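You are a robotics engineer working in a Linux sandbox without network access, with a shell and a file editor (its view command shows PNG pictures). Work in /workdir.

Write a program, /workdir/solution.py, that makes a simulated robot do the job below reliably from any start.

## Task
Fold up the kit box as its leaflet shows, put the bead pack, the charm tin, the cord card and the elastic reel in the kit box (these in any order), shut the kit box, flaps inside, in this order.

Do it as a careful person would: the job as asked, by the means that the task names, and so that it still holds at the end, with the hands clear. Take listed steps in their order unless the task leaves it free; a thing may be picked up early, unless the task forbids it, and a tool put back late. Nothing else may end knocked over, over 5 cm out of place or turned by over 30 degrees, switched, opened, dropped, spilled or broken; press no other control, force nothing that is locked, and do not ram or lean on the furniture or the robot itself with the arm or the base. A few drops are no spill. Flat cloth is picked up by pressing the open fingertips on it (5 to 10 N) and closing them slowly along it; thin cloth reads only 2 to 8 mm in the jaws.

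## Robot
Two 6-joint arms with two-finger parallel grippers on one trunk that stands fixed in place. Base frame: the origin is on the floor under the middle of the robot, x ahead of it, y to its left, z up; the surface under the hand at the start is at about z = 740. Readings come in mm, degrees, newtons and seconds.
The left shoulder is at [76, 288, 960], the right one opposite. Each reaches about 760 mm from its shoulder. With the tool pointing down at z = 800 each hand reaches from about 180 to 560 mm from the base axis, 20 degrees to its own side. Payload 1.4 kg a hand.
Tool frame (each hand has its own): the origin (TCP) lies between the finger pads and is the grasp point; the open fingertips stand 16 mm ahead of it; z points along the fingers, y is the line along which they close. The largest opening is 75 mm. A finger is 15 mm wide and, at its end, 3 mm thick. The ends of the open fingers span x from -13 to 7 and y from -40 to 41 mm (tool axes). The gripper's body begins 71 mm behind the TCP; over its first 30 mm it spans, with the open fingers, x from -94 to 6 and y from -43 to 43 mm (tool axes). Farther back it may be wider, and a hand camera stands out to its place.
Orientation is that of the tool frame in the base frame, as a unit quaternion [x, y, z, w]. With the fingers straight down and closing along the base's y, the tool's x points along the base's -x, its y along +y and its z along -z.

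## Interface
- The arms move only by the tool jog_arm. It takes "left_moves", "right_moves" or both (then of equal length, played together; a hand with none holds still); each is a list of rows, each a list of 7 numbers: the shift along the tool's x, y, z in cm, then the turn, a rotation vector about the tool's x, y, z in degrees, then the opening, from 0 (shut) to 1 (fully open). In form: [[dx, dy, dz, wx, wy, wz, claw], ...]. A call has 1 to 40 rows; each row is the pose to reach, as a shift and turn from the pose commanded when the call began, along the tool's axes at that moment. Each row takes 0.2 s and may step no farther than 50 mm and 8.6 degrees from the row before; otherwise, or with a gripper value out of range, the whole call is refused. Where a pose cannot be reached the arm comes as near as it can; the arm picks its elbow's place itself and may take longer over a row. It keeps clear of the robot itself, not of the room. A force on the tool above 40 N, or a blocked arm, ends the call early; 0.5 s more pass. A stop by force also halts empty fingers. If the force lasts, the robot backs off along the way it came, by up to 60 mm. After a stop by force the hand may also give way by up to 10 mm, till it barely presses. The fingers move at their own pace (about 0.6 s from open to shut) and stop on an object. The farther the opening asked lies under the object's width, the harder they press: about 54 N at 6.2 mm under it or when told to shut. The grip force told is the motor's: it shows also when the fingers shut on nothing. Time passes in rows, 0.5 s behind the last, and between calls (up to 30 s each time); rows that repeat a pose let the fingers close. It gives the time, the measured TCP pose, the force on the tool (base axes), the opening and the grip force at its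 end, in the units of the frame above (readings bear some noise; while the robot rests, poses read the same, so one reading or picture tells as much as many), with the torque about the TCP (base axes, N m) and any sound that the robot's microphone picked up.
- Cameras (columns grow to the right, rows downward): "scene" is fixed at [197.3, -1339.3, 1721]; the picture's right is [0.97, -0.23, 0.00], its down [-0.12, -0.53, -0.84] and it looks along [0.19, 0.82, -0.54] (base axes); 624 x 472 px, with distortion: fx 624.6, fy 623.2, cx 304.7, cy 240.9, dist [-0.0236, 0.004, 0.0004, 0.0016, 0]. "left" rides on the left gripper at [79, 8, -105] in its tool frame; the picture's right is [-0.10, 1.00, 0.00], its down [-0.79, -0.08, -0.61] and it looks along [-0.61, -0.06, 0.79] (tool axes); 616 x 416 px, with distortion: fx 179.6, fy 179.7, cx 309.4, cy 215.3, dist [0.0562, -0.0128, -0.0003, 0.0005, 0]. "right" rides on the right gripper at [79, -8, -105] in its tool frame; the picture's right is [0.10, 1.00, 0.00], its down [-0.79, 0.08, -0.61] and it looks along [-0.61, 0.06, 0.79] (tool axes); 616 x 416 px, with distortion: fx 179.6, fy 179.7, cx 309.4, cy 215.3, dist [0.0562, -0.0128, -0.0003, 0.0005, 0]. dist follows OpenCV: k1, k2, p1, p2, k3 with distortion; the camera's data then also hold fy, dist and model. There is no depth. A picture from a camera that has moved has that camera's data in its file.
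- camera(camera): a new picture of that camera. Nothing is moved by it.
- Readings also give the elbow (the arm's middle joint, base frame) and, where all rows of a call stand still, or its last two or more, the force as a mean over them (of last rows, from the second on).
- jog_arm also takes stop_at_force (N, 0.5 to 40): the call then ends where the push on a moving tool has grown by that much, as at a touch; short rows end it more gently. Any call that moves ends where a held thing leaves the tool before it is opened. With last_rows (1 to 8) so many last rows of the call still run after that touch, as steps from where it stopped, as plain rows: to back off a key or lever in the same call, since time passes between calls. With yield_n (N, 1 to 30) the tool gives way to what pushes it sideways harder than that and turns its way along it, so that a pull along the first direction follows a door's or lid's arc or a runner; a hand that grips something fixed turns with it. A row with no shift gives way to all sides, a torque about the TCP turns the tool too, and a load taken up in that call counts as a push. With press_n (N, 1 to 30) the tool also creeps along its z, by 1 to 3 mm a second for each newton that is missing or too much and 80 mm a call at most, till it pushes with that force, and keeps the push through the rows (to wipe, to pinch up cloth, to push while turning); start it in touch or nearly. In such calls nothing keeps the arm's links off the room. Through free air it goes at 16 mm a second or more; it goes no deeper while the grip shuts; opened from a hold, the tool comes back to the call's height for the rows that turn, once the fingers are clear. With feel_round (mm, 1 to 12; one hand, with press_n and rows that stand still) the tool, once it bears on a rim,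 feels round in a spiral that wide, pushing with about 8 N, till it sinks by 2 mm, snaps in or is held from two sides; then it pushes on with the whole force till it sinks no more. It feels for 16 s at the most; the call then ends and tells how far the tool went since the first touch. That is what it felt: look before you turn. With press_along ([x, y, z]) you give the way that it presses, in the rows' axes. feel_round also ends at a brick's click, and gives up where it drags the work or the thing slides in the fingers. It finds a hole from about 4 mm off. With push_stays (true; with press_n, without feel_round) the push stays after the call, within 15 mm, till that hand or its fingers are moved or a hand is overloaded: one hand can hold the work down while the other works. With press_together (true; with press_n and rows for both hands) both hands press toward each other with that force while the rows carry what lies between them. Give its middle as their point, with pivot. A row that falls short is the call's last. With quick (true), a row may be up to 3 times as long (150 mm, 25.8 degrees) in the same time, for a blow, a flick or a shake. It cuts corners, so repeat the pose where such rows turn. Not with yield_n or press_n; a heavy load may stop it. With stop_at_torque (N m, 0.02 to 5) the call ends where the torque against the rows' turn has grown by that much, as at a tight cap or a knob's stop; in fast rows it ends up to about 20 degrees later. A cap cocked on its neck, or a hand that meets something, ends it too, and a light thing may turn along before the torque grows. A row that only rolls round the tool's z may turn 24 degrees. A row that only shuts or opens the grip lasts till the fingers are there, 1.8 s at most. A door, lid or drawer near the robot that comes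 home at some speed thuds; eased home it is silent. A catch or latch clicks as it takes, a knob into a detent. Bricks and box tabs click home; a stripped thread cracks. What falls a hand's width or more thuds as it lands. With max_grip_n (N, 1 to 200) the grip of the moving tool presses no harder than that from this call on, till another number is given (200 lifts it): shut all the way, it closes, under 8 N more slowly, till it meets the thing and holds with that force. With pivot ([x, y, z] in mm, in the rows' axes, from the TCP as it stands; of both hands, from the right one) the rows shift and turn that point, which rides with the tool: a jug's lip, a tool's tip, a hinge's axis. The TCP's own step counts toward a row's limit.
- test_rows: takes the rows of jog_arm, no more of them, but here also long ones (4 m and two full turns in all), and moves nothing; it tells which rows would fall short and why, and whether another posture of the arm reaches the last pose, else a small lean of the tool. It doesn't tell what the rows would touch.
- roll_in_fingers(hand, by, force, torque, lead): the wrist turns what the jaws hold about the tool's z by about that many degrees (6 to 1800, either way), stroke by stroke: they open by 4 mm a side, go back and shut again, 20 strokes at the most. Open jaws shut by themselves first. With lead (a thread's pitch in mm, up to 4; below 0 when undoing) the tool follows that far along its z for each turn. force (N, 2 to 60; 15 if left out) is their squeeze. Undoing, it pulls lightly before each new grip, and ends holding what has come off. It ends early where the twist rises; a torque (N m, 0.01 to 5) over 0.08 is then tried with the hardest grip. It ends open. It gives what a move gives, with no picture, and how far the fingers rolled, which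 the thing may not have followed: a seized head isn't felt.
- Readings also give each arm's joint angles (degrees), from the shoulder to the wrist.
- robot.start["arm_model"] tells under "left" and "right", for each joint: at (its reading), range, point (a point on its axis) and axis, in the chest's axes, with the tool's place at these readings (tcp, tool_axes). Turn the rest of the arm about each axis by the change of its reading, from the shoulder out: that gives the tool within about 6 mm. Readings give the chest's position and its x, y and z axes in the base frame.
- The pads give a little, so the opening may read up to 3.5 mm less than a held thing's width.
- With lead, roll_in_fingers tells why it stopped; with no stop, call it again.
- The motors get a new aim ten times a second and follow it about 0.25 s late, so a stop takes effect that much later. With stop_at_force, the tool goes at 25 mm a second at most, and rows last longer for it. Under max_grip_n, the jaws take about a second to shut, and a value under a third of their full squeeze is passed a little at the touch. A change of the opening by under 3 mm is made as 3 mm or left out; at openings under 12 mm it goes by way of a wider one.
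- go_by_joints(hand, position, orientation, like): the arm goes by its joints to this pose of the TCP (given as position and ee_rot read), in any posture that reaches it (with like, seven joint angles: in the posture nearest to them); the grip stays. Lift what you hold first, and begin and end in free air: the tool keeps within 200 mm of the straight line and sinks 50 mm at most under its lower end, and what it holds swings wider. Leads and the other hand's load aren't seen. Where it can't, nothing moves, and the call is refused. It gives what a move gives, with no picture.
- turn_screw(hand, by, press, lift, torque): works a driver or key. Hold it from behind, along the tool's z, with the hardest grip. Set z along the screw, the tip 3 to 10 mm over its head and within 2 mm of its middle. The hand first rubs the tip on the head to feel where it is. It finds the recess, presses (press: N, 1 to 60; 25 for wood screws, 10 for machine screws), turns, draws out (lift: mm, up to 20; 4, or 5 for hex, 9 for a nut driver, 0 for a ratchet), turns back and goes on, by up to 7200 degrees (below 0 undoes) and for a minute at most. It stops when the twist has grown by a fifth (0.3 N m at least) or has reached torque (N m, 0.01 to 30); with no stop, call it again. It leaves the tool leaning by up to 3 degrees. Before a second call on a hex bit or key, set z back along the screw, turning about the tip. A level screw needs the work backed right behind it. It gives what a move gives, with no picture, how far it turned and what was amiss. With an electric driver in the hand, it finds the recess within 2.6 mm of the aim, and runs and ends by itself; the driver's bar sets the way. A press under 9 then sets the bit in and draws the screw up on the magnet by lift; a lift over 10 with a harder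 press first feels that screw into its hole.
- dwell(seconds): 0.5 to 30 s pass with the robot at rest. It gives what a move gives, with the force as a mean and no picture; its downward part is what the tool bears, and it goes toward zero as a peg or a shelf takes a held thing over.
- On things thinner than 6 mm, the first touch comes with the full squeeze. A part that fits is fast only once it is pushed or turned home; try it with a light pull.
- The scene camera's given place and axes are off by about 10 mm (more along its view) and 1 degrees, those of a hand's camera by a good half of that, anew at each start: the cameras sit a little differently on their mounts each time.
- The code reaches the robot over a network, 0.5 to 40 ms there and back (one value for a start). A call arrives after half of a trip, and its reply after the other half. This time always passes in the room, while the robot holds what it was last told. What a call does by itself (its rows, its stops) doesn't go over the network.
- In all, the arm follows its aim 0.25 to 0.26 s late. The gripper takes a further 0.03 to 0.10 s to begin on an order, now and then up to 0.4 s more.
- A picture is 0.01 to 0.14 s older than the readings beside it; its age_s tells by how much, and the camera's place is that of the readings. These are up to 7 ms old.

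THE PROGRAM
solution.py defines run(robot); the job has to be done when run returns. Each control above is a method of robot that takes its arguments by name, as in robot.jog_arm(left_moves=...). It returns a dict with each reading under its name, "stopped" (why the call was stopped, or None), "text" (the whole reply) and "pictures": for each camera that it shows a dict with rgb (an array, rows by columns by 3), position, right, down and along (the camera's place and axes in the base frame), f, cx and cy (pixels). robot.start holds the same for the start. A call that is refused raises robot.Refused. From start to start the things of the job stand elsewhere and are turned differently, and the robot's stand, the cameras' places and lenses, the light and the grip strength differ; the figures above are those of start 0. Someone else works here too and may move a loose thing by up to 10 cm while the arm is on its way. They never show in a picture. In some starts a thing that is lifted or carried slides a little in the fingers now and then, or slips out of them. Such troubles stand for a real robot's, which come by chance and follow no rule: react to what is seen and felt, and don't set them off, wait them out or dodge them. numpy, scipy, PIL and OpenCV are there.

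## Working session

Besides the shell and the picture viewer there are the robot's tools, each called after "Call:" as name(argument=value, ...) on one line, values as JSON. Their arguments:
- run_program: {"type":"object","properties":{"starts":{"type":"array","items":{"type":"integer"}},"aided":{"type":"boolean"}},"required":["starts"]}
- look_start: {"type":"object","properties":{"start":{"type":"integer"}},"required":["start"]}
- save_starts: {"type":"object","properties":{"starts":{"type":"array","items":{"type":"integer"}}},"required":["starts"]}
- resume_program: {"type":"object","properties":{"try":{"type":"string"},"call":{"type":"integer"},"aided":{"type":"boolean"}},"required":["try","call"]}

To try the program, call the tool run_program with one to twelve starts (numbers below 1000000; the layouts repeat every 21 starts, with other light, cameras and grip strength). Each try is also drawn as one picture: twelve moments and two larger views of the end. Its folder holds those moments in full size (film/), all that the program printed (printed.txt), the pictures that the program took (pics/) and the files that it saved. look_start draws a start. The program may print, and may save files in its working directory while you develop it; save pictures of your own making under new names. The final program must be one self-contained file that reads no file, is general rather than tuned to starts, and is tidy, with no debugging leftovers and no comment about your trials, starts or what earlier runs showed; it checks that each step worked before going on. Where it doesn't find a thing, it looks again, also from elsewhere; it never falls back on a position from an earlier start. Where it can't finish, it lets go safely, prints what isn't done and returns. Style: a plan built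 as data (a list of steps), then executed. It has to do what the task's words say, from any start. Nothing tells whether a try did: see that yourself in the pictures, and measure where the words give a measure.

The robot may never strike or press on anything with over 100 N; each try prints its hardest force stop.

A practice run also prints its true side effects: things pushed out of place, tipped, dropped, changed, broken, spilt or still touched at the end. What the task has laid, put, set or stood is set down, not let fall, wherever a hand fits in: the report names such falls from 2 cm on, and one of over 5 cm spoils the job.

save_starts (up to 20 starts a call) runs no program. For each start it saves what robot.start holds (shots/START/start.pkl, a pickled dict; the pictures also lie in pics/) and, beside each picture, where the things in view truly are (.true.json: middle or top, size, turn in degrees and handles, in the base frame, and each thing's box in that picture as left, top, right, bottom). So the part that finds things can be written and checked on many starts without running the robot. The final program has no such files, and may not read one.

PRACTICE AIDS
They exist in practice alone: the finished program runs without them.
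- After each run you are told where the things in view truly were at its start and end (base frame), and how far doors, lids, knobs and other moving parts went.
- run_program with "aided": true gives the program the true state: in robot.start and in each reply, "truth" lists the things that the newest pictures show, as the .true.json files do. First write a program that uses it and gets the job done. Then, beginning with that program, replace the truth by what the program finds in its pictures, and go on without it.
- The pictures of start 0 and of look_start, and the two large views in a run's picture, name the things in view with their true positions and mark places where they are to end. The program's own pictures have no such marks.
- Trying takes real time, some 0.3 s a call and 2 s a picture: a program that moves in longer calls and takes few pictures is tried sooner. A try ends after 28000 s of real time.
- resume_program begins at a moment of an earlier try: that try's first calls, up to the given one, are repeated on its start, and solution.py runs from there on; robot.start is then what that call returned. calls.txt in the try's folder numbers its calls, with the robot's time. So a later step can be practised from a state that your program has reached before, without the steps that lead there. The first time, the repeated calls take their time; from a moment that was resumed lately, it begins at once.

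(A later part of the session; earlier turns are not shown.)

```bash
cd /workdir/dev; cat lib1.py; echo ------; cat rig2.py; echo ------; cat rig3.py
```

```text
import numpy as np, cv2, time, pickle
from scipy.spatial.transform import Rotation as Rot
np.set_printoptions(precision=1,suppress=True,linewidth=200)
def unit(v):
    v=np.asarray(v,float); return v/np.linalg.norm(v)
def rv(axis,deg): return Rot.from_rotvec(unit(axis)*np.radians(deg)).as_matrix()
def pose(R,p):
    T=np.eye(4);T[:3,:3]=R;T[:3,3]=p;return T
def inv(T): return pose(T[:3,:3].T,-T[:3,:3].T@T[:3,3])
def frame(z,x):
    z=unit(z);x=np.asarray(x,float);x=unit(x-z*(x@z));return np.column_stack([x,np.cross(z,x),z])
def rotvec(R): return np.degrees(Rot.from_matrix(R).as_rotvec())
def between(A,B,s): return pose(A[:3,:3]@Rot.from_rotvec(np.radians(rotvec(A[:3,:3].T@B[:3,:3]))*s).as_matrix(),A[:3,3]*(1-s)+B[:3,3]*s)
def read(r,h): return pose(Rot.from_quat(r[h+'_ee_rot']).as_matrix(),r[h+'_position'])
class Rig:
    def __init__(s,robot):
        s.robot=robot;s.r=robot.start;s.cmd={h:read(s.r,h) for h in('left','right')};s.claw={h:s.r[h+'_finger_gap']/75 for h in s.cmd}
        s.claw={h:min(1,c) for h,c in s.claw.items()}
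    def at(s,h): return read(s.r,h)
    def go(s,mm=30,deg=7,hold=0,claw={},opt={},**goals):
        n=1
        for h,T in goals.items():
            D=inv(s.cmd[h])@T
            n=max(n,int(np.ceil(max(np.linalg.norm(D[:3,3])/mm,np.linalg.norm(rotvec(D[:3,:3]))/deg))))
        P={h:[between(s.cmd[h],T,min(1,(i+1)/n)) for i in range(n+hold)] for h,T in goals.items()}
        s.claw.update(claw)
        return s.play(P,opt)
    def play(s,P,opt={}):
        n=len(next(iter(P.values())))
        for a in range(0,n,40):
            kw={}
            for h,L in P.items():
                I=inv(s.cmd[h]);rows=[]
                for T in L[a:a+40]:
                    D=I@T;rows.append([*map(float,D[:3,3]/10),*map(float,rotvec(D[:3,:3])),float(s.claw[h])])
                kw[h+'_moves']=rows;s.cmd[h]=L[a:a+40][-1]
            s.r=s.robot.jog_arm(**kw,**opt)
            if s.r['stopped']: print('STOPPED',s.r['stopped']);break
        return s.r
    def show(s,h):
        T=s.at(h);C=s.cmd[h]
        print(h,'t',s.r['clock'],'pos',T[:3,3],'err',T[:3,3]-C[:3,3],'rot err',rotvec(T[:3,:3]@C[:3,:3].T),'F',s.r[h+'_wrist_force'],'q',s.r[h+'_joint angles'])
BASE={'left':np.array([60.,300.,960.]),'right':np.array([60.,-300.,960.])}
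SIGN={'left':-1.,'right':1.}
L0,L1,L2,BEND,L3,TOOLX,TOOLZ=20.,264.,252.2,13.76,74.,44.,166.3
LIM=np.array([[-148,173],[-88,118],[2,175],[-88,88],[2,178],[-118,118]],float)
def Rx(a): c,s=np.cos(np.radians(a)),np.sin(np.radians(a));return np.array([[1,0,0],[0,c,-s],[0,s,c]])
def Ry(a): c,s=np.cos(np.radians(a)),np.sin(np.radians(a));return np.array([[c,0,s],[0,1,0],[-s,0,c]])
def Rz(a): c,s=np.cos(np.radians(a)),np.sin(np.radians(a));return np.array([[c,-s,0],[s,c,0],[0,0,1]])
def chain(h,q):
    s=SIGN[h];R=Rz(s*q[0]);p2=BASE[h]+R[:,0]*L0
    p3=p2+(R@Ry(q[1]))[:,2]*L1;p4=p3+(R@Ry(q[1]+q[2]-BEND))[:,2]*L2
    R4=R@Ry(q[1]+q[2]+q[3]);w=p4+R4[:,2]*L3
    R5=R4@Rx(s*(q[4]-90));R6=R5@Rz(s*q[5])
    T=pose(R6,w+R6@[TOOLX,0,TOOLZ])
    return T,np.array([BASE[h],p2,p3,p4,w,w]),np.array([[0,0,s],R[:,1],R[:,1],R[:,1],s*R4[:,0],s*R5[:,2]])
def fk(h,q): return chain(h,q)[0]
def ik(h,T):
    s=SIGN[h];w=T[:3,3]-T[:3,:3]@[TOOLX,0,TOOLZ]-BASE[h]
    hd=np.degrees(np.arctan2(w[1],w[0]));M=Rz(-hd)@T[:3,:3];z=M[:,2]
    yaw=-np.degrees(np.arcsin(np.clip(z[1],-1,1)));pit=np.degrees(np.arctan2(z[0],z[2]))%360
    N=(Ry(pit)@Rx(yaw)).T@M;roll=np.degrees(np.arctan2(N[1,0],N[0,0]))
    r=np.hypot(w[0],w[1])-L0-L3*np.sin(np.radians(pit));u=w[2]-L3*np.cos(np.radians(pit));d=np.hypot(r,u)
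    c=(d*d-L1*L1-L2*L2)/(2*L1*L2)
    e=np.degrees(np.arccos(c)) if abs(c)<=1 else -(d-L1-L2)
    q2=np.degrees(np.arctan2(r,u)-np.arctan2(L2*np.sin(np.radians(max(e,0))),L1+L2*np.cos(np.radians(max(e,0)))))
    q3=e+BEND
    return np.array([s*hd,q2,q3,pit-q2-q3,90+s*yaw,s*roll])
def slack(h,T):
    q=ik(h,T);m=np.minimum(q-LIM[:,0],LIM[:,1]-q);m[2]=min(m[2],q[2]-BEND-12);return m.min()
def joints(r,h): return np.delete(r[h+'_joint angles'],2)
------
CAL={'left':([-0.2,-0.3,1.6,0.9,1.7,1.0],[11.1,-4.9,1.7]),'right':([1.0,0.6,-0.5,5.2,1.4,2.3],[23.8,-4.9,-2.5])}
BAND=np.array([.22,.8,.55,.4,.5,.35]);KP=np.array([80,80,80,40,10,10.])
HANDS=('left','right')
def hand(tip,z,x,y=0,xo=0):
    R=frame(z,x);return pose(R,np.asarray(tip,float)-R@[xo,y,15.5])
class Rig2:
    def __init__(s,robot):
        s.robot=robot;s.r=robot.start;s.cmd={h:read(s.r,h) for h in HANDS};s.claw={h:min(1,s.r[h+'_finger_gap']/75) for h in HANDS}
        s.B=pose(Rz(-93),[462,67,740]);s.aim={h:s.true(h) for h in HANDS};s.lean={h:np.zeros(6) for h in HANDS};s.F={h:np.zeros(3) for h in HANDS};s.ang={};s.off={h:np.zeros(6) for h in HANDS}
        s.see()
    def bad(s,h,q):
        if not getattr(s.robot,'dry',0): raise Exception(f'unreachable {h} {q}')
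        print('  UNREACHABLE',h,q)
    def see(s):
        for t in s.r.get('truth',[]):
            if 'now' in t: s.ang[t['name'][8:]]=t['now']
            if t['name']=='kit box': s.box=t
            s.things={**getattr(s,'things',{}),t['name']:t}
    def q(s,h): return ik(h,read(s.r,h))
    def true(s,h):
        T=fk(h,s.q(h)+CAL[h][0]);T[:3,3]+=CAL[h][1];return T
    def toq(s,h,T):
        T=T.copy();T[:3,3]-=CAL[h][1];return ik(h,T)-CAL[h][0]
    def ff(s,h,q,F):
        T,P,A=chain(h,q);tip=(T@[0,0,15,1])[:3];return np.degrees((np.cross((tip-P)/1000,F)*A).sum(1)/KP)
    def go(s,mm=30,deg=6,claw={},F={},opt={},hold=0,**goals):
        """goals: box-frame poses or lists; F: force the hand exerts, box frame"""
        goals={h:[s.B@T for T in (G if isinstance(G,list) else [G])] for h,G in goals.items()};m=max(map(len,goals.values()))
        goals={h:[s.aim[h]]+G+G[-1:]*(m-len(G)) for h,G in goals.items()};P={h:[] for h in goals}
        for k in range(m):
            n=1
            for h,G in goals.items():
                D=inv(G[k])@G[k+1];n=max(n,int(np.ceil(max(np.linalg.norm(D[:3,3])/mm,np.linalg.norm(rotvec(D[:3,:3]))/deg))))
            for h,G in goals.items(): P[h]+=[between(G[k],G[k+1],(i+1)/n) for i in range(n)]
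        Q={};n=len(P[h]);at=lambda k,i:P[k][i] if k in P else s.aim[k]
        d=min((gap_between(at('left',i),at('right',i)) for i in range(n)),key=lambda t:t[0])
        if d[0]<5: print('  HANDS CLOSE',d)
        for k in P:
            b=np.array([balls(k,T) for T in P[k]]);near=(b[:,:11,0]-b[:,:11,3]).min();low=(b[:,:11,2]-b[:,:11,3]).min()-740
            if near<185 or low<26: print('  BODY',k,'x',round(near),'z',round(low))
        for h in P:
            P[h]+=P[h][-1:]*hold;prev=s.toq(h,s.aim[h]);Q[h]=[];F1=s.B[:3,:3]@F.get(h,np.zeros(3))
            for i,T in enumerate(P[h]):
                q=s.toq(h,T);sl=np.minimum(q-LIM[:,0],LIM[:,1]-q);sl[2]=q[2]-BEND-8
                if sl.min()<0: s.bad(h,q)
                s.lean[h]=np.clip(s.lean[h]+(q-prev)/.25,-1,1);prev=q;w=min(1,(i+1)/2)
                Q[h].append(q+s.lean[h]*BAND+s.ff(h,q,F1*w+s.F[h]*(1-w)))
            s.aim[h]=P[h][-1];s.F[h]=F1
        s.claw.update(claw);return s.play(Q,opt)
    def play(s,Q,opt={}):
        s.qc=getattr(s,'qc',{});P={h:[fk(h,q) for q in L] for h,L in Q.items()};prev=dict(s.cmd);R={h:[] for h in P}
        for i in range(len(next(iter(P.values())))):
            n=1
            for h in P:
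                D=inv(prev[h])@P[h][i];n=max(n,int(np.ceil(max(np.linalg.norm(D[:3,3])/48,np.linalg.norm(rotvec(D[:3,:3]))/8.4))))
            for h in P: R[h]+=[between(prev[h],P[h][i],(k+1)/n) for k in range(n)];prev[h]=P[h][i];s.qc[h]=Q[h][-1]
        a=0
        while a<len(R[h]):
            kw={}
            for h,L in R.items():
                I=inv(s.cmd[h]);kw[h+'_moves']=[[*map(float,(I@T)[:3,3]/10),*map(float,rotvec((I@T)[:3,:3])),float(s.claw[h])] for T in L[a:a+40]];s.cmd[h]=L[a:a+40][-1]
            s.r=s.robot.jog_arm(**kw,**opt);s.see()
            extra=[l for l in s.r['text'].split('\n') if not l.startswith(('left_','right_','chest','clock','left joints','right joints'))]
            if extra: print('  !!',extra)
            m=[l for l in extra if 'left the tool' in l]
            if m:
                for h in R: s.cmd[h]=read(s.r,h)
                k=int(m[0].split('row ')[1].split()[0]);a0=a;a=min(a+max(k-2,0),len(R[h])-1)
                for h in R:
                    D=inv(s.cmd[h])@R[h][a];R[h][a:a]=[between(s.cmd[h],R[h][a],f) for f in(.25,.5,.75)]
                continue
            if s.r['stopped'] or any('short' in l for l in extra):
                for h in R: s.cmd[h]=read(s.r,h);s.aim[h]=s.true(h);s.F[h]=np.zeros(3)
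                break
            a+=40
        return s.r
    def settle(s,*hs,n=2):
        for _ in range(n):
            Q={}
            for h in hs:
                t=s.toq(h,s.aim[h]);e=t-s.q(h);d=s.qc[h]-s.q(h);same=(e*d>0)&(abs(d)>BAND*.5)
                Q[h]=[np.where(abs(e)<.08,s.qc[h],np.where(same,s.qc[h]+e,t+np.sign(e)*BAND*.9))]
            s.play(Q)
    def show(s,tag,*hs):
        o=f'{tag} t{s.r["clock"]:.0f}'
        for h in hs:
            T=inv(s.B)@s.true(h);A=inv(s.B)@s.aim[h];tp=lambda T:(T@[0,0,15.5,1])[:3]
            o+=f' {h[0]} tip {tp(T)} e {tp(T)-tp(A)} F {s.B[:3,:3].T@s.r[h+"_wrist_force"]} g {s.r[h+"_finger_gap"]:.0f}'
        ab=lambda k:''.join(w[0] for w in k.split())
        b=s.box;print(o,'|',' '.join(f'{ab(k)}={v:.0f}' for k,v in s.ang.items() if abs(v)>.9),'|',(inv(s.B)@[*b['centre'],1])[:3],b['yaw'],b['tilt'] or '')
    def pic(s,*cs):
        for c in cs: r=s.robot.camera(camera=c);k=s.r;s.r=r;s.see();s.r=k
def lean(deg,az):
    "tool z pointing down, the hand leaning toward azimuth az (box frame)"
    return Rz(az)@[-np.sin(np.radians(deg)),0,-np.cos(np.radians(deg))]
------
X=[0,-1,0]
def tipof(T): return (T@[0,0,15.5,1])[:3]
class Rig3(Rig2):
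    def tip(s,h): return tipof(inv(s.B)@s.true(h))
    def force(s,h):
        "force the hand exerts, from the joints' deflection (box frame)"
        q=s.q(h);T,P,A=chain(h,q);J=np.cross(A,(tipof(T)-P)/1000);tau=np.radians(s.qc[h]-q-s.lean[h]*BAND)*KP
        W=1/(np.radians(BAND)*KP)
        return s.B[:3,:3].T@np.linalg.lstsq(J*W[:,None],tau*W,rcond=None)[0]
    def rebox(s):
        b=s.box;s.B=pose(Rz(b['yaw']),[*b['centre'][:2],740])
    def hold(s,h,x,y,F=18,l=35,az=None):
        az=(180 if h=='left' else 0) if az is None else az
        H=lambda z:hand([x,y,z],lean(l,az),X)
        s.go(**{h:[H(70),H(10)]},claw={h:0});s.go(**{h:H(2)},F={h:[0,0,-F]},mm=5)
    def up(s,h,z=90):
        T=inv(s.B)@s.true(h);s.aim[h]=s.true(h);T[2,3]+=z-tipof(T)[2];s.go(**{h:T})
    def arc(s,h,o,u,w,R,r,a0,a1,f0,fmax,step=18,tag='',pad=3):
        "push a panel about the hinge through o; u its direction at 0, w at 90 degrees"
        o,u,w=map(np.array,(o,u,w));d=lambda a:u*np.cos(np.radians(a))+w*np.sin(np.radians(a));a=a0;f=f0;stall=0
        for i in range(20):
            b=min(a+step,a1);n=d(b+90)
            s.go(**{h:hand(o+r*d(b)-pad*n,R[:,2],R[:,0])},F={h:f*n},mm=7)
            p=s.tip(h)+pad*n-o;c=np.degrees(np.arctan2(p@w,p@u));c=c+360 if c<-90 else c
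            fe=s.force(h)@d(c+90)
            print(f'{tag} aim{b:.0f} got{c:.0f} r{np.hypot(p@w,p@u):.0f} f{f:.1f} fe{fe:.1f}',s.angs())
            stall=stall+1 if c<a+4 and f>=fmax else 0
            f=np.clip(f+(b-c)*np.pi/180*r*.25+.4,0,fmax);a=c
            if a>a1-3 or stall: break
        return a
    def __init__(s,robot):
        super().__init__(robot);s.log={};s.qc={h:s.q(h) for h in HANDS}
        if STATE: s.__dict__.update(pickle.loads(STATE));s.see()
    def play(s,Q,opt={}):
        r=super().play(Q,opt)
        s.log[r['clock']]=pickle.dumps({k:v for k,v in s.__dict__.items() if k not in('robot','r','log')});pickle.dump(s.log,open('state.pkl','wb'));return r
    def mark(s,tag): s.show('== '+tag)
    def wait(s,t):
        s.r=s.robot.dwell(seconds=t);s.see()
    def angs(s): return ' '.join(f"{''.join(w[0] for w in k.split())}={v:.0f}" for k,v in s.ang.items() if abs(v)>.9)
def about(p,R): return pose(np.eye(3),p)@pose(R,[0,0,0])@pose(np.eye(3),-np.array(p))
cs=lambda a:(np.cos(np.radians(a)),np.sin(np.radians(a)))
```

```bash
cd /workdir/dev; cat model.py; echo ------; cat ops.py; echo ------; cat e36.py; echo -----; cat mk.py
```

```text
def mirror(pts): return pts+[(-x,y) for x,y in pts[::-1]]
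PANELS={'floor':(None,None,None,mirror([(96.5,-64),(96.5,64)])),
 'front wall':('floor',(0,-64),(0,-1),mirror([(96.5,-107),(96.5,-64)])),
 'wall top':('front wall',(0,-107),(0,-1),mirror([(93.5,-114),(93.5,-107)])),
 'inner wall':('wall top',(0,-114),(0,-1),mirror([(90.9,-154.8),(93.5,-114)])),
 'back wall':('floor',(0,64),(0,1),mirror([(96,64),(96,107)])),
 'lid':('back wall',(0,107),(0,1),mirror([(92,107),(92,225)])),
 'flap':('lid',(0,225),(0,1),mirror([(86.9,225),(74.5,260)]))}
for h,s in(('left',-1),('right',1)):
    m=lambda pts:[(s*x,y) for x,y in pts[::s]]
    PANELS[h+' side']=('floor',(s*96.5,0),(s,0),m([(96.5,-61),(139.6,-61),(139.6,61),(96.5,61)]))
    PANELS[h+' front ear']=(h+' side',(0,-61),(0,-1),m([(99,-116.3),(127.8,-116.3),(137.8,-96.2),(137.8,-61),(99,-61)]))
    PANELS[h+' back ear']=(h+' side',(0,61),(0,1),m([(99,61),(137.4,61),(137.4,93.7),(127,113.8),(99,113.8)]))
    PANELS[h+' lid wing']=('lid',(s*92,0),(s,0),m([(92,114),(99.2,116.6),(113.4,129.9),(126.1,152.9),(126.1,206.2),(92,218.7)]))
def placed(name,ang):
    parent,o,u,_=PANELS[name]
    if parent is None: return np.eye(4)
    return placed(parent,ang)@about([*o,1.5],rv([u[1],-u[0],0],ang.get(name,0)))
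def balls(h,T):
    "spheres that cover hand, camera and forearm"
    L=[(x,y,-86,22) for x in(-76,-44,-12) for y in(-25,25)]+[(-44,0,z,33) for z in(-120,-145)]+[(80,-8*SIGN[h],-116,24),(45,0,-125,10),(15,0,-125,10),(-20,0,-50,22),(-50,0,-58,20),(-8,0,-18,14),(0,0,8,7)]
    L=np.array(L,float);P=chain(h,ik(h,T))[1]
    return np.vstack([np.c_[L[:,:3]@T[:3,:3].T+T[:3,3],L[:,3]],[[*P[4],40],[*P[3],42]],[[*(P[3]+(P[2]-P[3])*f),38] for f in(.25,.5,.75)]])
def gap_between(L,R):
    a,b=balls('left',L),balls('right',R);D=np.linalg.norm(a[:,None,:3]-b[None,:,:3],axis=2)-a[:,3,None]-b[None,:,3]
    return D.min(),np.unravel_index(D.argmin(),D.shape)
def hand_points(h,gap):
    P=[]
    for z in np.arange(16,-72,-7.):
        for x in np.linspace(7,-13-.93*(16-z),2+int((16-z)/9)+1):
            for s in(-1,1): P+=[(x,s*gap/2,z,0),(x,s*min(gap/2+3+.23*(16-z),max(43,gap/2+12)),z,0)]
    P+=[(x,y,z,0) for x in np.linspace(-94,6,9) for y in np.linspace(-43,43,8) for z in(-71,-101)]
    P+=[(-44,0,z,33) for z in(-120,-145,-170)]+[(80,-8*SIGN[h],-116,24),(45,0,-125,10),(15,0,-125,10)]
    return np.array(P,float)
def clearance(h,T,gap,ang,skip=()):
    "least distance of the hand at T (box frame) to the panels"
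    P=hand_points(h,gap);best=(99,'')
    for name,(_,_,_,poly) in PANELS.items():
        if name in skip: continue
        K=inv(placed(name,ang))@T;Q=P[:,:3]@K[:3,:3].T+K[:3,3];V=np.array(poly,float);E=np.roll(V,-1,0)-V
        if abs(Q[:,2]).min()>60: continue
        D=Q[:,None,:2]-V;t=np.clip((D*E).sum(2)/(E*E).sum(1),0,1);d=np.linalg.norm(D-t[...,None]*E,axis=2).min(1)
        c=E[:,0]*D[...,1]-E[:,1]*D[...,0];d[(c>=0).all(1)|(c<=0).all(1)]=0
        d=np.hypot(d,Q[:,2]-1.5)-P[:,3]-1.5;i=d.argmin();best=min(best,(round(d[i]),name+str(P[i,:3].round())))
    return best
------
def drag(g,h,goal,at=(0,0),N=6,b=90,l=0,az=0):
    "slide the box to goal (x,y,yaw) under the open fingertips; b: blade direction in box frame"
    g.pic(h);g.rebox();B0=g.B;B1=pose(Rz(goal[2]),[*goal[:2],740]);x=-Rz(b)[:,0]
    H=lambda z:hand([*at,z],lean(l,az),x)
    g.go(**{h:[H(80),H(10)]},claw={h:1});g.go(**{h:H(2)},F={h:[0,0,-N]},mm=5)
    D=inv(B0)@B1;v=(D@H(2)-H(2))[:3,3];v=v/max(np.linalg.norm(v),10)*.55*N
    g.go(**{h:[inv(B0)@between(B0,B1,f)@H(2) for f in np.linspace(0,1,6)[1:]]},F={h:v+[0,0,-N]},mm=8,deg=3,hold=2)
    g.show('dragged',h);g.go(**{h:inv(g.B)@g.true(h)},F={h:[0,0,-2]});g.up(h,70);g.pic(h);g.rebox();print('goal',goal,'got',g.box['centre'],g.box['yaw'])
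def front_ear(g,h,s):
    def P(a,dz=0,r=42,z=27,side=84,e=-1,l=10):
        c,n=cs(side);d=np.array([-s*cs(a)[1],e*cs(a)[0],0]);O=np.array([s*(96.5+35*c),e*61,z+dz])
        for b in range(int(a),200,2):
            x=-np.array([-s*cs(b)[1],e*cs(b)[0],0]);T=hand(O+r*d,-x*cs(l)[1]+[0,0,-cs(l)[0]],x)
            if abs(g.toq(h,g.B@T)[5])<115: return T
    g.go(**{h:P(-5,60)},claw={h:.55});g.go(**{h:P(-5)});g.show('over',h)
    g.go(**{h:P(10)},claw={h:.3});g.go(**{h:P(30)},claw={h:.08},hold=3);g.show('fork',h)
    g.go(**{h:[P(b) for b in np.arange(40,171,10)]},mm=10,deg=8,hold=2);g.show('ear',h)
    g.go(**{h:[P(b) for b in(160,140,120,100,90)]},deg=8);g.show('back',h);g.go(**{h:P(90,50)});g.mark('front ear')
def back_ear(g,h,s):
    c,n=cs(g.ang[h+' side']);u=np.array([0,1,0]);w=np.array([-s,0,0])
    def P(a,r=40,dz=0):
        z=np.interp(a,[25,90],[13,30]);O=np.array([s*(96.5+z*c),61,z+dz]);b=np.interp(a,[0,150],[40,90])
        return hand(O+r*(u*cs(a)[0]+w*cs(a)[1]),lean(22,90-s*90),[-s*cs(b)[0],-cs(b)[1],0])
    g.go(**{h:[P(-45,45,60),P(-45,45)]},claw={h:0})
    for a0,a in((-20,25),(25,80),(80,140),(140,165)):
        g.go(**{h:[P(b) for b in np.linspace(a0,a,6)[1:]]},mm=10,F={h:1.2*(w*cs(a)[0]-u*cs(a)[1])});g.show(f'ear{a}',h)
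    g.go(**{h:[P(140),P(115),P(90),P(70),P(70,40,50)]},mm=15);g.mark('back ear')
XF=[-1,0,0]
def side_grip(s,y=15,x=96.5,z=20,b=X): return hand([s*x,y,z],[0,0,-1],b)
def carry(g,h,T,goal,n=8):
    B0=g.B;B1=pose(Rz(goal[2]),[*goal[:2],740]);up=pose(np.eye(3),[0,0,2])
    g.go(**{h:[inv(B0)@between(B0,B1,f)@up@T for f in np.linspace(0,1,n+1)[1:]]},mm=15,deg=5);g.B=B1;g.go(**{h:T})
def front_path(a,phi,r=24):
    "contact point and its push direction for wall angle a, inner wall turned phi"
    d=lambda t:np.array([0,-cs(t)[0],cs(t)[1]]);n=d(a+phi+90)
    return np.array([35,-64,1.5])+43*d(a)+7*d(a+phi/2)+r*d(a+phi)-3*n,n
def follow(g,h,T):
    "box frame from the hand that grips it at T (box frame)"
    M=g.true(h)@inv(T);yaw=np.degrees(np.arctan2(M[1,0],M[0,0]));p=tipof(g.true(h))-Rz(yaw)@tipof(T)
    g.B=pose(Rz(yaw),[p[0],p[1],740])
def trace(g,h,path,s0,s1,step,f,fmax,holder=None,grip=None,N=18,tag=''):
    "path(s)->(contact point, push direction, hand pose, gap)"
    s=s0;stall=0;T0=None
    for i in range(40):
        b=min(s+step,s1);p,n,T,gap=path(b);n=unit(n+path(s)[1]);kw={h:T};F={h:f*n}
        if holder: kw[holder]=inv(g.B)@g.aim[holder];F[holder]=np.array([-f*n[0]*.5,-f*n[1]*.5,-N])
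        g.go(**kw,F=F,claw={h:gap/75},mm=6)
        if holder: follow(g,holder,grip)
        q=(inv(g.B)@g.true(h)@inv(T)@[*p,1])[:3];S=np.arange(s-20,b+25,1.);D=[np.linalg.norm(path(t)[0]-q) for t in S];c=S[np.argmin(D)]
        print(f'{tag} aim{b:.0f} got{c:.0f} off{q-path(c)[0]} f{f:.1f} g{g.r[h+"_finger_gap"]:.0f}',' '.join(f"{k[0]}{k.split()[-1][0]}={g.ang[k]:.0f}" for k in g.watch),(inv(g.B)@[*g.box['centre'],1])[:3])
        stall=stall+1 if c<s+step/4 and f>=fmax else 0
        f=np.clip(f+(p-q)@n*.25+.2,0,fmax);s=c
        if s>s1-4 or stall>1: break
    return s
def front_path(s,x=10,pitch=15):
    a=min(s,90);phi=s-a;r=np.interp(a,[10,70],[24,31])
    d=lambda t:np.array([0,-cs(t)[0],cs(t)[1]]);n=d(a+phi+90)
    p=np.array([x,-64,1.5])+43*d(a)+7*d(a+phi/2)+r*d(a+phi)-np.interp(a,[10,55],[15,3])*n
    l=np.interp(s,[50,90,135,180,225],[50,35,30,15,0]);gap=max(0,min((phi-10)*1.2,(p[1]-1.5+67.5)/cs(l)[0]+max(0,90-phi)*.5));gap*=gap>12
    R=Ry(-pitch*np.clip((s-50)/80,0,1))@frame(lean(l,270),XF)
    return p,n,hand(p,R[:,2],R[:,0],y=gap/2+1.5,xo=4),gap
def wing_tool(s,a,blade,p,r,y=186,nut=False,side=0):
    w=np.array([s*cs(a)[0],0,cs(a)[1]]);Y=np.array([0,1.,0]);O=np.array([92*s,y,1.5]);out=-w if nut else w
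    return hand(O+r*w+side*np.array([-s*cs(a)[1],0,cs(a)[0]]),-(Y*cs(p)[0]+out*cs(p)[1]),-blade*(out*cs(p)[0]-Y*cs(p)[1]))
def truebox(g):
    "true pose of the tray (from the hinge axes), in the rig's frame"
    t={k['name']:k for k in g.things.values()};c=np.array(t['kit box']['centre'])
    x=unit(t['kit box back wall']['axis']);y=np.array(t['kit box back wall']['pivot'])-np.array(t['kit box front wall']['pivot']);y=unit(y-x*(x@y))
    R=np.c_[x,y,np.cross(x,y)];return inv(g.B)@pose(R,c-R[:,2]*1.5)
CREASE={'right lid wing':([92,186,1.5],[1,0,0],[0,1,0]),'left lid wing':([-92,186,1.5],[-1,0,0],[0,1,0]),'flap':([0,225,1.5],[0,1,0],[1,0,0])}
def fold_tool(name,a,blade,p,r,nut=False,back=0):
    O,u,e=map(np.array,CREASE[name]);w=u*cs(a)[0]+[0,0,cs(a)[1]];out=-w if nut else w;z=-(e*cs(p)[0]+out*cs(p)[1])
    return hand(O+r*w-back*z,z,-blade*(out*cs(p)[0]-e*cs(p)[1]))
BOXPTS=np.array([[x,y,z,1] for x in(-98,98) for y in(-65.5,64) for z in(0,46)]+[[x,219,0,1] for x in(-92,92)]+[[-75,260,0,1],[75,260,0,1]]).T
def place(x,y,yaw,t=0,r=0,z=4):
    M=pose(Rz(yaw)@Rx(t)@Ry(r),[0,0,0])@pose(np.eye(3),[0,60,0]);M[:3,3]+=[x,y,740+z-(M@BOXPTS)[2].min()];return M
class Held:
    "the right hand holds the front wall; the left hand's poses are given in the box's frame"
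    def __init__(s,g,G,at,ang): s.g=g;s.G=G;s.at=np.array(at,float);s.ang=ang;s.E=np.eye(4);s.L=inv(place(*at))@g.B@inv(g.B)@g.aim['left']
    def go(s,Ls,at=None,gap=None,tag='',skip=(),**k):
        g=s.g;Ls=Ls if isinstance(Ls,list) else [Ls];n=1 if at is None else 4;at=s.at if at is None else np.array(at,float);K=[s.L]+Ls;A=[];B=[];worst=(99,'');sl=np.full(6,99.)
        gap=g.claw['left']*75 if gap is None else gap
        for i in range(len(Ls)):
            for j in range(1,n+1):
                f=(i+j/n)/len(Ls);M=inv(g.B)@place(*(s.at*(1-f)+at*f));A.append(M@s.E@between(K[i],K[i+1],j/n));B.append(M@s.G)
                q=ik('left',g.B@A[-1]);m=np.minimum(q-LIM[:,0],LIM[:,1]-q);m[2]=q[2]-BEND-15;sl=np.minimum(sl,m)
            if DRY:
                for f in(.25,.5,.75,1): worst=min(worst,clearance('left',between(K[i],K[i+1],f),gap,s.ang,skip))
        g.go(left=A,**({} if n==1 else dict(right=B)),claw=dict(left=gap/75),**k);s.at=at;s.L=Ls[-1]
        if DRY: print(f'   {tag} slack q{sl.argmin()+1} {sl.min():.0f} clear',worst)
        elif tag:
            D=inv(truebox(g))@inv(g.B)@g.true('left');print(tag,'t',g.r['clock'],'tip err',tipof(D)-tipof(s.L),'g',round(g.r['left_finger_gap']),' '.join(a for a in g.angs().split() if a.split('=')[0] in('bw','l','lf','rlw','llw')))
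    def jump(s,L,tag=''):
        g=s.g;M=place(*s.at);a=ik('left',g.aim['left']);b=ik('left',M@L);n=int(abs(b-a).max()/8)+2;P=[fk('left',a+(b-a)*(i+1)/n) for i in range(n)]
        if DRY: print('   jump',tag,min(clearance('left',inv(M)@T,g.claw['left']*75,s.ang) for T in P))
        g.go(left=[inv(g.B)@T for T in P],deg=8,mm=45);s.L=L
    def put(s,at):
        g=s.g;at=np.array(at,float);P=[place(*(s.at*(1-f)+at*f)) for f in np.linspace(0,1,7)[1:]]
        if DRY: print('   put',min(clearance('left',inv(M)@g.aim['left'],g.claw['left']*75,s.ang) for M in P))
        g.go(right=[inv(g.B)@M@s.G for M in P],mm=15,deg=4);s.at=at;s.L=inv(P[-1])@g.aim['left']
    def fix(s):
        g=s.g;s.E=np.eye(4)
        if not DRY: g.pic('left');s.E=inv(place(*s.at))@g.B@truebox(g);print('fix',s.E[:3,3],rotvec(s.E[:3,:3]))
    def park(s): s.jump(inv(place(*s.at))@hand([400,380,980],lean(30,140),XF),'park')
DRY=False
def fold_flat(H,name,at,fork,nut,at2=None,at3=None,top=135):
    F=lambda a,r=22,back=0:fold_tool(name,a,*fork,r,back=back);N=lambda a,r=32,back=0,out=0:fold_tool(name,(180+a)/2,*nut,r*cs((180-a)/2)[0]-out,True,back);g=H.g
    far=(50,55) if 'left' in name else (35,85) if 'right' in name else (35,35)
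    g.claw['left']=.8;H.put(at);H.jump(F(15,75,60) if 'left' in name else F(15,55,30),'near '+name);H.go(F(15,55,30));g.pic('left');H.go([F(15,45),F(15)],tag='over',mm=12);H.go(F(15),gap=0,hold=3,tag='pinched',skip=[name])
    H.go([F(a) for a in np.linspace(15,top,9)[1:]],at2,hold=2,mm=10,tag='folded',skip=[name]);H.go([F(a) for a in np.linspace(top,top-62,5)[1:]],tag='back',skip=[name]);a=H.ang[name]=top-64
    H.go(F(a),gap=22,hold=1);H.go(F(a,*far),tag='off',mm=15)
    if at3: H.park();H.put(at3)
    H.jump(N(a,back=92,out=10),'round') if 'right' in name else 0;H.jump(N(a,back=65,out=20),'round');g.claw['left']=1;H.go(H.L,hold=2);g.pic('left');H.go([N(a,out=10),N(a)],tag='astride',mm=12)
    for b in(95,120,145,165,180): H.ang[name]=b;H.go(N(b),gap=72*cs((180-b)/2)[1]+3*(b<180),hold=1,tag=f'squeeze{b}',skip=[name,'lid','flap'])
    H.go(N(180),gap=20,hold=1,skip=[name]);H.ang[name]=100;H.go(N(180,out=35,back=60),mm=12,tag='free',skip=[name]);g.pic('left');H.park()
------
def run(robot):
    g=Rig3(robot)
    def P(b,l,ln,r,off=0):
        p=(placed('lid',{'back wall':b,'lid':l})@[0,107+r,-off,1])[:3];return hand(p,lean(ln,90),X,xo=7)
    def rep(t):
        g.pic('right') if not DRY else 0;print(t,'L',g.tip('left'),'R',g.tip('right'),F['left'],F['right'],' '.join(a for a in g.angs().split() if a.split('=')[0] in('bw','l','lf','llw')),(inv(g.B)@[*g.box['centre'],1])[:3],g.box['yaw'],g.box['tilt'])
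    F={h:np.zeros(3) for h in HANDS}
    def servo(n=1,k=.15,**G):
        for i in range(n):
            g.go(**G,F=F,mm=5)
            for h in G: F[h]=np.clip(F[h]+k*(tipof(G[h])-g.tip(h))*[.3,1,1],-12,12)
    RR=frame(lean(60,270),XF)@Ry(-22);Q=lambda z,y=-45:hand([0,y,z],RR[:,2],RR[:,0],xo=7)
    F['left']=np.array([0,-1.2,-2.]);servo(3,left=P(90,63,35,62));rep('eased');g.mark('entering')
    def Fp(sg,f,r,off=0,b=90):
        M=placed('flap',{'back wall':b,'lid':180-b-sg,'flap':f});return hand((M@[0,225+r,-off,1])[:3],RR[:,2],RR[:,0],xo=7)
    g.go(right=Q(47),hold=1);g.go(right=[Q(55,-100),Q(120,-110)],mm=12);g.pic('right');g.rebox();sg=180-g.ang['lid']-g.ang['back wall'];f0=g.ang['lid flap']
    if DRY: sg=30
    L=inv(g.B)@g.true('left');r=np.hypot(*(tipof(L)[1:]-[64,44.5]));print('r',r)
    servo(2,right=Fp(sg,f0,20,14),left=L);rep('at flap');g.mark('at flap')
    ds=df=0
    for s,f in((sg,f0+4),(sg,62),(25,74),(24,85),(22,94),(21,100),(20,101),(17,101),(14,100),(11,98)):
        for i in range(2):
            servo(1,left=about([0,64,44.5],Rx(sg-s-ds))@L,right=Fp(s+ds,f+df,20));g.pic('right')
            a=g.ang;s1=180-a['lid']-a['back wall']
            if s1>50 and not DRY: print('sprang open');return
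            if i and not DRY: df+=np.clip(.6*(f-a['lid flap']),-5,5);ds+=np.clip(.5*(s-s1),-2,2)
        rep(f'tuck {s:.0f} {f:.0f} ({ds:.0f} {df:.0f})')
        if s==21: g.mark('tucking')
    g.mark('in')
    p=g.tip('right');g.go(right=Q(p[2]+3,p[1]-8),hold=1);rep('ease');g.go(right=[Q(60,-75),Q(90,-75)],mm=8);rep('out')
    RR=frame(lean(35,270),XF)@Ry(-15)
    g.go(right=Q(90,-35))
    for z,f in((60,3),(52,5),(45,8),(45,14)):
        g.go(right=Q(z,-38),F=dict(right=[0,-1,-f]),hold=3,mm=5);rep(f'press {f}')
    g.mark('pressed')
    g.up('left',110);rep('left off');g.up('right',100);rep('right off');g.wait(20);rep('later');g.wait(30);rep('later');g.pic('left')
-----
"mk.py exp.py [run-number call]: build an experiment, with the rig's state at that call of an earlier run"
import sys,glob,pickle
src=''.join(open(f'/workdir/dev/{f}').read() for f in('lib1.py','rig2.py','rig3.py','model.py','ops.py',sys.argv[1]))
st=None
if len(sys.argv)>2:
    d=glob.glob(f'/workdir/runs/{int(sys.argv[2]):03d}_*')[0]
    t=float([l for l in open(d+'/calls.txt') if l.split()[0]==sys.argv[3]][0].split()[1])
    S=pickle.load(open(d+'/state.pkl','rb'));k=min(S,key=lambda c:abs(c-t));print('state at',k,'for',t,d);st=S[k]
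open('/workdir/solution.py','w').write(src+f'\nSTATE={st!r}\n')
```

```bash
cd /workdir; python3 dev/mk.py e36.py 37 267
```

```text
state at 414.6 for 414.6 /workdir/runs/037_start19
```

Call:
resume_program(try="037_start19", call=267, aided=true)

```text
start 19: the program ran to its end; ended at 427 s after 17 calls; force stops 0; side effects: kit box lid is still touched; picture: runs/040_start19/film.png
truly, at the start (base frame, mm): kit box middle [462.0, 67.0, 741.0], turned -93.0 degrees; bead pack middle [333.0, -183.0, 754.0], turned -81.0 degrees; kit box inside top [464.0, 67.0, 743.0], turned -93.0 degrees; charm tin middle [402.0, -173.0, 754.0], turned -81.0 degrees; cord card middle [476.0, -162.0, 754.0], turned -81.0 degrees; elastic reel middle [550.0, -151.0, 754.0], turned -81.0 degrees; beige goods board middle [442.0, -167.0, 743.0], turned -81.0 degrees; kit box inner wall middle [327.0, 74.0, 741.0], turned to 0.0 degrees (shut 90.0, open 0.0); kit box wall top middle [351.0, 73.0, 741.0], turned to -0.0 degrees (shut 90.0, open 0.0); kit box front wall middle [376.0, 72.0, 741.0], turned to -0.0 degrees (shut 90.0, open 0.0); kit box right front ear middle [367.0, -46.0, 741.0], turned to -0.0 degrees (shut 90.0, open 0.0); kit box left front ear middle [381.0, 190.0, 741.0], turned to -0.0 degrees (shut 90.0, open 0.0); kit box right side middle [455.0, -51.0, 741.0], turned to 0.0 degrees (shut 90.0, open 0.0); kit box left side middle [469.0, 185.0, 741.0], turned to 0.0 degrees (shut 90.0, open 0.0); kit box right back ear middle [540.0, -56.0, 741.0], turned to 0.0 degrees (shut 90.0, open 0.0); kit box back wall middle [548.0, 62.0, 741.0], turned to -0.0 degrees (shut 90.0, open 0.0)
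truly, at the end (base frame, mm): kit box middle [418.0, 37.0, 741.0], turned -1.0 degrees; bead pack middle [333.0, -183.0, 754.0], turned -81.0 degrees; kit box inside top [418.0, 38.0, 743.0], turned -1.0 degrees; charm tin middle [402.0, -173.0, 754.0], turned -81.0 degrees; cord card middle [476.0, -162.0, 754.0], turned -81.0 degrees; elastic reel middle [550.0, -151.0, 754.0], turned -81.0 degrees; kit box lid flap middle [417.0, 17.0, 877.0], turned to 47.0 degrees (shut 90.0, open 0.0); kit box lid middle [418.0, 71.0, 830.0], turned to 48.9 degrees (shut 90.0, open 0.0); kit box back wall middle [419.0, 105.0, 763.0], turned to 80.0 degrees (shut 90.0, open 0.0); kit box wall top middle [416.0, -24.0, 785.0], turned to 79.8 degrees (shut 90.0, open 0.0); kit box left back ear middle [347.0, 99.0, 763.0], turned to 88.9 degrees (shut 90.0, open 0.0); kit box right back ear middle [492.0, 96.0, 763.0], turned to 89.8 degrees (shut 90.0, open 0.0); kit box inner wall middle [416.0, -21.0, 765.0], turned to 99.1 degrees (shut 90.0, open 0.0); kit box left lid wing middle [327.0, 59.0, 822.0], turned to 92.5 degrees (shut 90.0, open 0.0); kit box front wall middle [416.0, -28.0, 763.0], turned to 89.4 degrees (shut 90.0, open 0.0); kit box right lid wing middle [510.0, 55.0, 822.0], turned to 89.8 degrees (shut 90.0, open 0.0)
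truly, parts that move: kit box inner wall turns from 90 (shut) to 0 (open) degrees: 0 at the start, 0 to 99.3 on the way, 99.1 at the end; kit box wall top turns from 90 (shut) to 0 (open) degrees: -0 at the start, -0 to 79.8 on the way, 79.8 at the end; kit box front wall turns from 90 (shut) to 0 (open) degrees: -0 at the start, -0 to 90.6 on the way, 89.4 at the end; kit box right front ear turns from 90 (shut) to 0 (open) degrees: -0 at the start, -0 to -0 on the way, -0 at the end; kit box left front ear turns from 90 (shut) to 0 (open) degrees: -0 at the start, -0 to 90.1 on the way, 90.1 at the end; kit box right side turns from 90 (shut) to 0 (open) degrees: 0 at the start, 0 to 88.7 on the way, 88.7 at the end; kit box left side turns from 90 (shut) to 0 (open) degrees: 0 at the start, 0 to 90.2 on the way, 90.2 at the end; kit box right back ear turns from 90 (shut) to 0 (open) degrees: 0 at the start, 0 to 90.1 on the way, 89.8 at the end
eased L [-1.9 17.6 66.9] R [  4.4 -46.8  40.7] [ 0.3 -2.4 -0.6] [0. 0. 0.] bw=91 llw=92 l=65 lf=48 [2. 0. 1.] 1.0 0
== entering t417 | iw=99 wt=80 fw=91 rfe=90 lfe=90 rs=89 ls=90 rbe=90 bw=91 lbe=90 llw=92 rlw=90 l=65 lf=48 | [2. 0. 1.] 1.0 
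r 35.35828861341935
at flap L [-5.5 32.5 72.9] R [  4.4 -52.6 128.1] [ 0.4 -0.3 -1.5] [0.2 0.9 2.2] bw=82 llw=92 l=49 lf=48 [ -2. -16.   1.] -1.0 0
== at flap t424 | iw=99 wt=80 fw=89 rfe=90 lfe=90 rs=89 ls=90 rbe=90 bw=82 lbe=89 llw=92 rlw=90 l=49 lf=48 | [ -2. -16.   1.] -1.0 
tuck 40 52 (-2 3) L [-5.9 35.7 70.7] R [  6.3 -47.2 118.8] [ 0.6  0.9 -1.9] [0.2 0.8 2.6] bw=82 llw=92 l=49 lf=47 [ -2. -16.   1.] -1.0 0
sprang open
```

```bash
cd /workdir; ls runs | tail -2
```

```text
039_start19
040_start19
```

```bash
cd /workdir; cat runs/035_start19/printed.txt | cut -c1-220 | tail -32; cat dev/e35.py; ls runs/040_start19/film runs/040_start19/pics; tail -20 runs/040_start19/calls.txt | cut -c1-150
```

```text
holder tip [-55.9 331.6 239. ] R [ -3.  -51.5  40.1] fw=91 rs=89 ls=90 rbe=90 bw=15 lbe=88 llw=92 rlw=90 l=27 lf=104 [0. 0. 1.] -9.0 0
  BODY left x 396 z 15
behind tip [ -2.8 159.   39. ] R [ -2.7 -51.7  40. ] fw=91 rs=89 ls=90 rbe=90 bw=15 lbe=88 llw=92 rlw=90 l=26 lf=103 [0. 0. 1.] -9.0 0
  BODY left x 392 z 22
push 30 32 tip [ -0.1 130.   68.7] R [ -3.6 -50.8  40. ] fw=91 rs=89 ls=90 rbe=90 bw=28 lbe=88 llw=92 rlw=90 l=37 lf=103 [0. 0. 1.] -9.0 0
push 45 36 tip [ -1.2 106.1  83.5] R [ -3.6 -50.8  40. ] fw=91 rs=89 ls=90 rbe=90 bw=37 lbe=88 llw=92 rlw=90 l=49 lf=103 [0. 0. 1.] -9.0 0
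push 60 40 tip [-1.4 80.5 90.7] R [ -3.6 -50.8  40. ] fw=91 rs=89 ls=90 rbe=90 bw=50 lbe=88 llw=92 rlw=90 l=54 lf=103 [0. 0. 1.] -9.0 0
push 75 42 tip [-1.4 54.  89.4] R [ -3.6 -50.7  40. ] fw=91 rs=89 ls=90 rbe=90 bw=67 lbe=88 llw=92 rlw=90 l=54 lf=103 [0. 0. 1.] -9.0 0
push 88 42 tip [-1.8 33.  84.9] R [ -3.6 -50.7  40. ] fw=91 rs=89 ls=90 rbe=90 bw=82 lbe=89 llw=92 rlw=90 l=52 lf=103 [0. 0. 1.] -9.0 0
push 91 50 tip [-2.  19.9 77.7] R [ -3.6 -50.7  40. ] fw=91 rs=89 ls=90 rbe=90 bw=91 lbe=90 llw=92 rlw=90 l=52 lf=103 [0. 0. 1.] -9.0 0
push 91 58 tip [-2.2 15.7 72.2] R [ -3.6 -50.6  40. ] fw=91 rs=89 ls=90 rbe=90 bw=91 lbe=90 llw=92 rlw=90 l=60 lf=103 [0. 0. 1.] -9.0 0
push 91 66 tip [-2.  11.8 65. ] R [ -3.5 -50.6  40. ] fw=91 rs=89 ls=90 rbe=90 bw=91 lbe=90 llw=92 rlw=90 l=69 lf=103 [0. 0. 1.] -9.0 0
push 91 72 tip [-2.  11.5 64.3] R [ -3.5 -50.7  39.9] fw=91 rs=89 ls=90 rbe=91 bw=91 lbe=91 llw=92 rlw=90 l=69 lf=103 [0. 0. 1.] -9.0 0
== entering t434 | iw=97 wt=82 fw=91 rfe=90 lfe=90 rs=89 ls=90 rbe=91 bw=91 lbe=91 llw=92 rlw=90 l=69 lf=103 | [0. 0. 1.] -9.0 
backstop tip [-2.4  1.9 62.8] R [  1.  -78.8  16.4] fw=89 rs=89 ls=90 rbe=90 bw=91 lbe=90 llw=92 rlw=90 l=72 lf=102 [ -0.1 -12.2   1. ] -11.0 0
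push 78 tip [-2.8  0.1 51.7] R [  1.  -78.8  16.5] fw=89 rs=89 ls=90 rbe=90 bw=91 lbe=90 llw=92 rlw=90 l=86 lf=102 [ -0.1 -12.2   1. ] -11.0 0
push 84 tip [-3.  -0.2 46.6] R [  1.  -78.7  16.5] fw=89 rs=89 ls=90 rbe=90 bw=91 lbe=90 llw=92 rlw=90 l=92 lf=102 [ -0.1 -12.2   1. ] -11.0 0
push 90 tip [-2.6 -1.4 45.2] R [  1.1 -78.6  16.5] fw=89 rs=89 ls=90 rbe=90 bw=91 lbe=90 llw=92 rlw=90 l=93 lf=102 [ -0.1 -12.2   1. ] -11.0 0
press 7 tip [-2.6 -0.4 44.1] R [  1.1 -78.5  16.4] fw=89 rs=89 ls=90 rbe=90 bw=91 lbe=90 llw=92 rlw=90 l=93 lf=102 [ -0.1 -12.2   1. ] -11.0 0
press 12 tip [-3.  -0.  42.7] R [  1.1 -78.5  16.3] fw=89 rs=89 ls=90 rbe=90 bw=91 lbe=90 llw=92 rlw=90 l=93 lf=102 [ -0.1 -12.2   1. ] -11.0 0
press 18 tip [-3.6  0.4 41. ] R [  1.2 -78.5  16.3] fw=89 rs=89 ls=90 rbe=90 bw=91 lbe=90 llw=92 rlw=90 l=93 lf=102 [ -0.1 -12.2   1. ] -11.0 0
== pressed t445 | iw=97 wt=82 fw=89 rfe=90 lfe=90 rs=89 ls=90 rbe=90 bw=91 lbe=90 llw=92 rlw=90 l=93 lf=102 | [ -0.1 -12.2   1. ] -11.0 
easing tip [-1.3 -0.3 62. ] R [  1.3 -78.6  16.3] fw=89 rs=89 ls=90 rbe=90 bw=88 lbe=89 llw=92 rlw=90 l=78 lf=103 [ -0.1 -12.2   1. ] -11.0 0
off tip [ -3.4   0.4 107.8] R [  1.3 -78.6  16.2] fw=89 rs=90 ls=90 rbe=90 bw=72 lbe=89 llw=92 rlw=90 l=64 lf=103 [ -1.1 -12.3   1. ] -9.0 0
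later tip [ -2.8  -0.3 108.6] R [  1.4 -78.4  16. ] fw=89 rs=90 ls=90 rbe=90 bw=72 lbe=89 llw=92 rlw=90 l=64 lf=103 [ -1.1 -12.3   1. ] -9.0 0
def run(robot):
    g=Rig3(robot);g.pic('left');g.rebox()
    def P(b,l,ln,r,off=0):
        p=(placed('lid',{'back wall':b,'lid':l})@[0,107+r,-off,1])[:3];return hand(p,lean(ln,90),X,xo=7)
    def rep(t):
        g.pic('right') if not DRY else 0;print(t,'L',g.tip('left'),'R',g.tip('right'),F['left'],F['right'],' '.join(a for a in g.angs().split() if a.split('=')[0] in('bw','l','lf','llw')),(inv(g.B)@[*g.box['centre'],1])[:3],g.box['yaw'],g.box['tilt'])
    F={h:np.zeros(3) for h in HANDS}
    def servo(n=1,k=.15,**G):
        for i in range(n):
            g.go(**G,F=F,mm=5)
            for h in G: F[h]=np.clip(F[h]+k*(tipof(G[h])-g.tip(h))*[.3,1,1],-12,12)
    RR=frame(lean(60,270),XF)@Ry(-22);Q=lambda z,y=-45:hand([0,y,z],RR[:,2],RR[:,0],xo=7)
    g.go(left=[P(40,0,50,190,30)],claw=dict(left=.7))
    g.go(right=Q(70),claw=dict(right=0),hold=2);g.go(right=Q(50),mm=6);g.go(right=Q(43),F=dict(right=[0,1,-12]),hold=2)
    g.go(left=P(42,0,56,40,12),mm=12)
    for b,l,ln,r in((55,5,50,40),(72,10,45,40),(88,20,38,40),(91,40,35,40),(91,50,35,42),(91,58,35,44)):
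        a=b+l-90;F['left']=np.array([0,-2.5*cs(a)[0],-3*cs(a)[1]]);g.go(left=P(b,l,ln,r),right=Q(43),mm=8,F=dict(left=F['left'],right=[0,2.5,-12]))
    rep('pushed');F['left']=np.array([0,-.5,-3.5]);servo(2,left=P(90,58,35,44));rep('eased');g.mark('entering')
    def Fp(sg,f,r,off=0,b=90):
        M=placed('flap',{'back wall':b,'lid':180-b-sg,'flap':f});return hand((M@[0,225+r,-off,1])[:3],RR[:,2],RR[:,0],xo=7)
    g.go(right=Q(48),hold=1);g.go(right=[Q(58,-95),Q(125,-105)],mm=12);g.pic('right');g.rebox();sg=180-g.ang['lid']-g.ang['back wall'];f0=g.ang['lid flap']
    if DRY: sg=30
    L=inv(g.B)@g.true('left');r=np.hypot(*(tipof(L)[1:]-[64,44.5]));print('r',r)
    servo(2,right=Fp(sg,f0,20,14),left=L);rep('at flap');g.mark('at flap')
    ds=df=0
    for s,f in((sg,f0+4),(28,62),(26,74),(24,85),(22,94),(21,100),(20,101),(17,101),(14,100),(11,98)):
        for i in range(2):
            servo(1,left=about([0,64,44.5],Rx(sg-s-ds))@L,right=Fp(s+ds,f+df,20));g.pic('right')
            a=g.ang;s1=180-a['lid']-a['back wall']
            if s1>50 and not DRY: print('sprang open');return
            if i and not DRY: df+=np.clip(.6*(f-a['lid flap']),-5,5);ds+=np.clip(.5*(s-s1),-2,2)
        rep(f'tuck {s:.0f} {f:.0f} ({ds:.0f} {df:.0f})')
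        if s==21: g.mark('tucking')
    g.mark('in')
    p=g.tip('right');g.go(right=Q(p[2]+3,p[1]-8),hold=1);rep('ease');g.go(right=[Q(60,-75),Q(90,-75)],mm=8);rep('out')
    RR=frame(lean(35,270),XF)@Ry(-15)
    g.go(right=Q(90,-35))
    for z,f in((60,3),(52,5),(45,8),(45,14)):
        g.go(right=Q(z,-38),F=dict(right=[0,-1,-f]),hold=3,mm=5);rep(f'press {f}')
    g.mark('pressed')
    g.up('left',110);rep('left off');g.up('right',100);rep('right off');g.wait(20);rep('later');g.wait(30);rep('later');g.pic('left')
runs/040_start19/film:
00_393s.png
01_393s.png
02_393s.png
03_415s.png
04_415s.png
05_415s.png
06_415s.png
07_415s.png
08_415s.png
09_427s.png
10_427s.png
11_427s.png

runs/040_start19/pics:
328_right.json
328_right.png
331_right.json
331_right.png
334_right.json
334_right.png
336_right.json
336_right.png
338_right.json
338_right.png
339_right.json
339_right.png
341_right.json
341_right.png
265 413.7 s jog_arm
266 413.7 s camera
267 414.6 s jog_arm
268 415.7 s jog_arm
269 416.5 s jog_arm
270 417.2 s jog_arm
271 417.2 s camera
272 418.1 s jog_arm
273 420.9 s jog_arm
274 420.9 s camera
275 423.0 s jog_arm
276 423.8 s jog_arm
277 423.8 s camera
278 425.1 s jog_arm
279 425.1 s camera
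280 425.9 s jog_arm
281 425.9 s camera
282 425.9 s camera
283 426.8 s jog_arm
284 426.8 s camera
```

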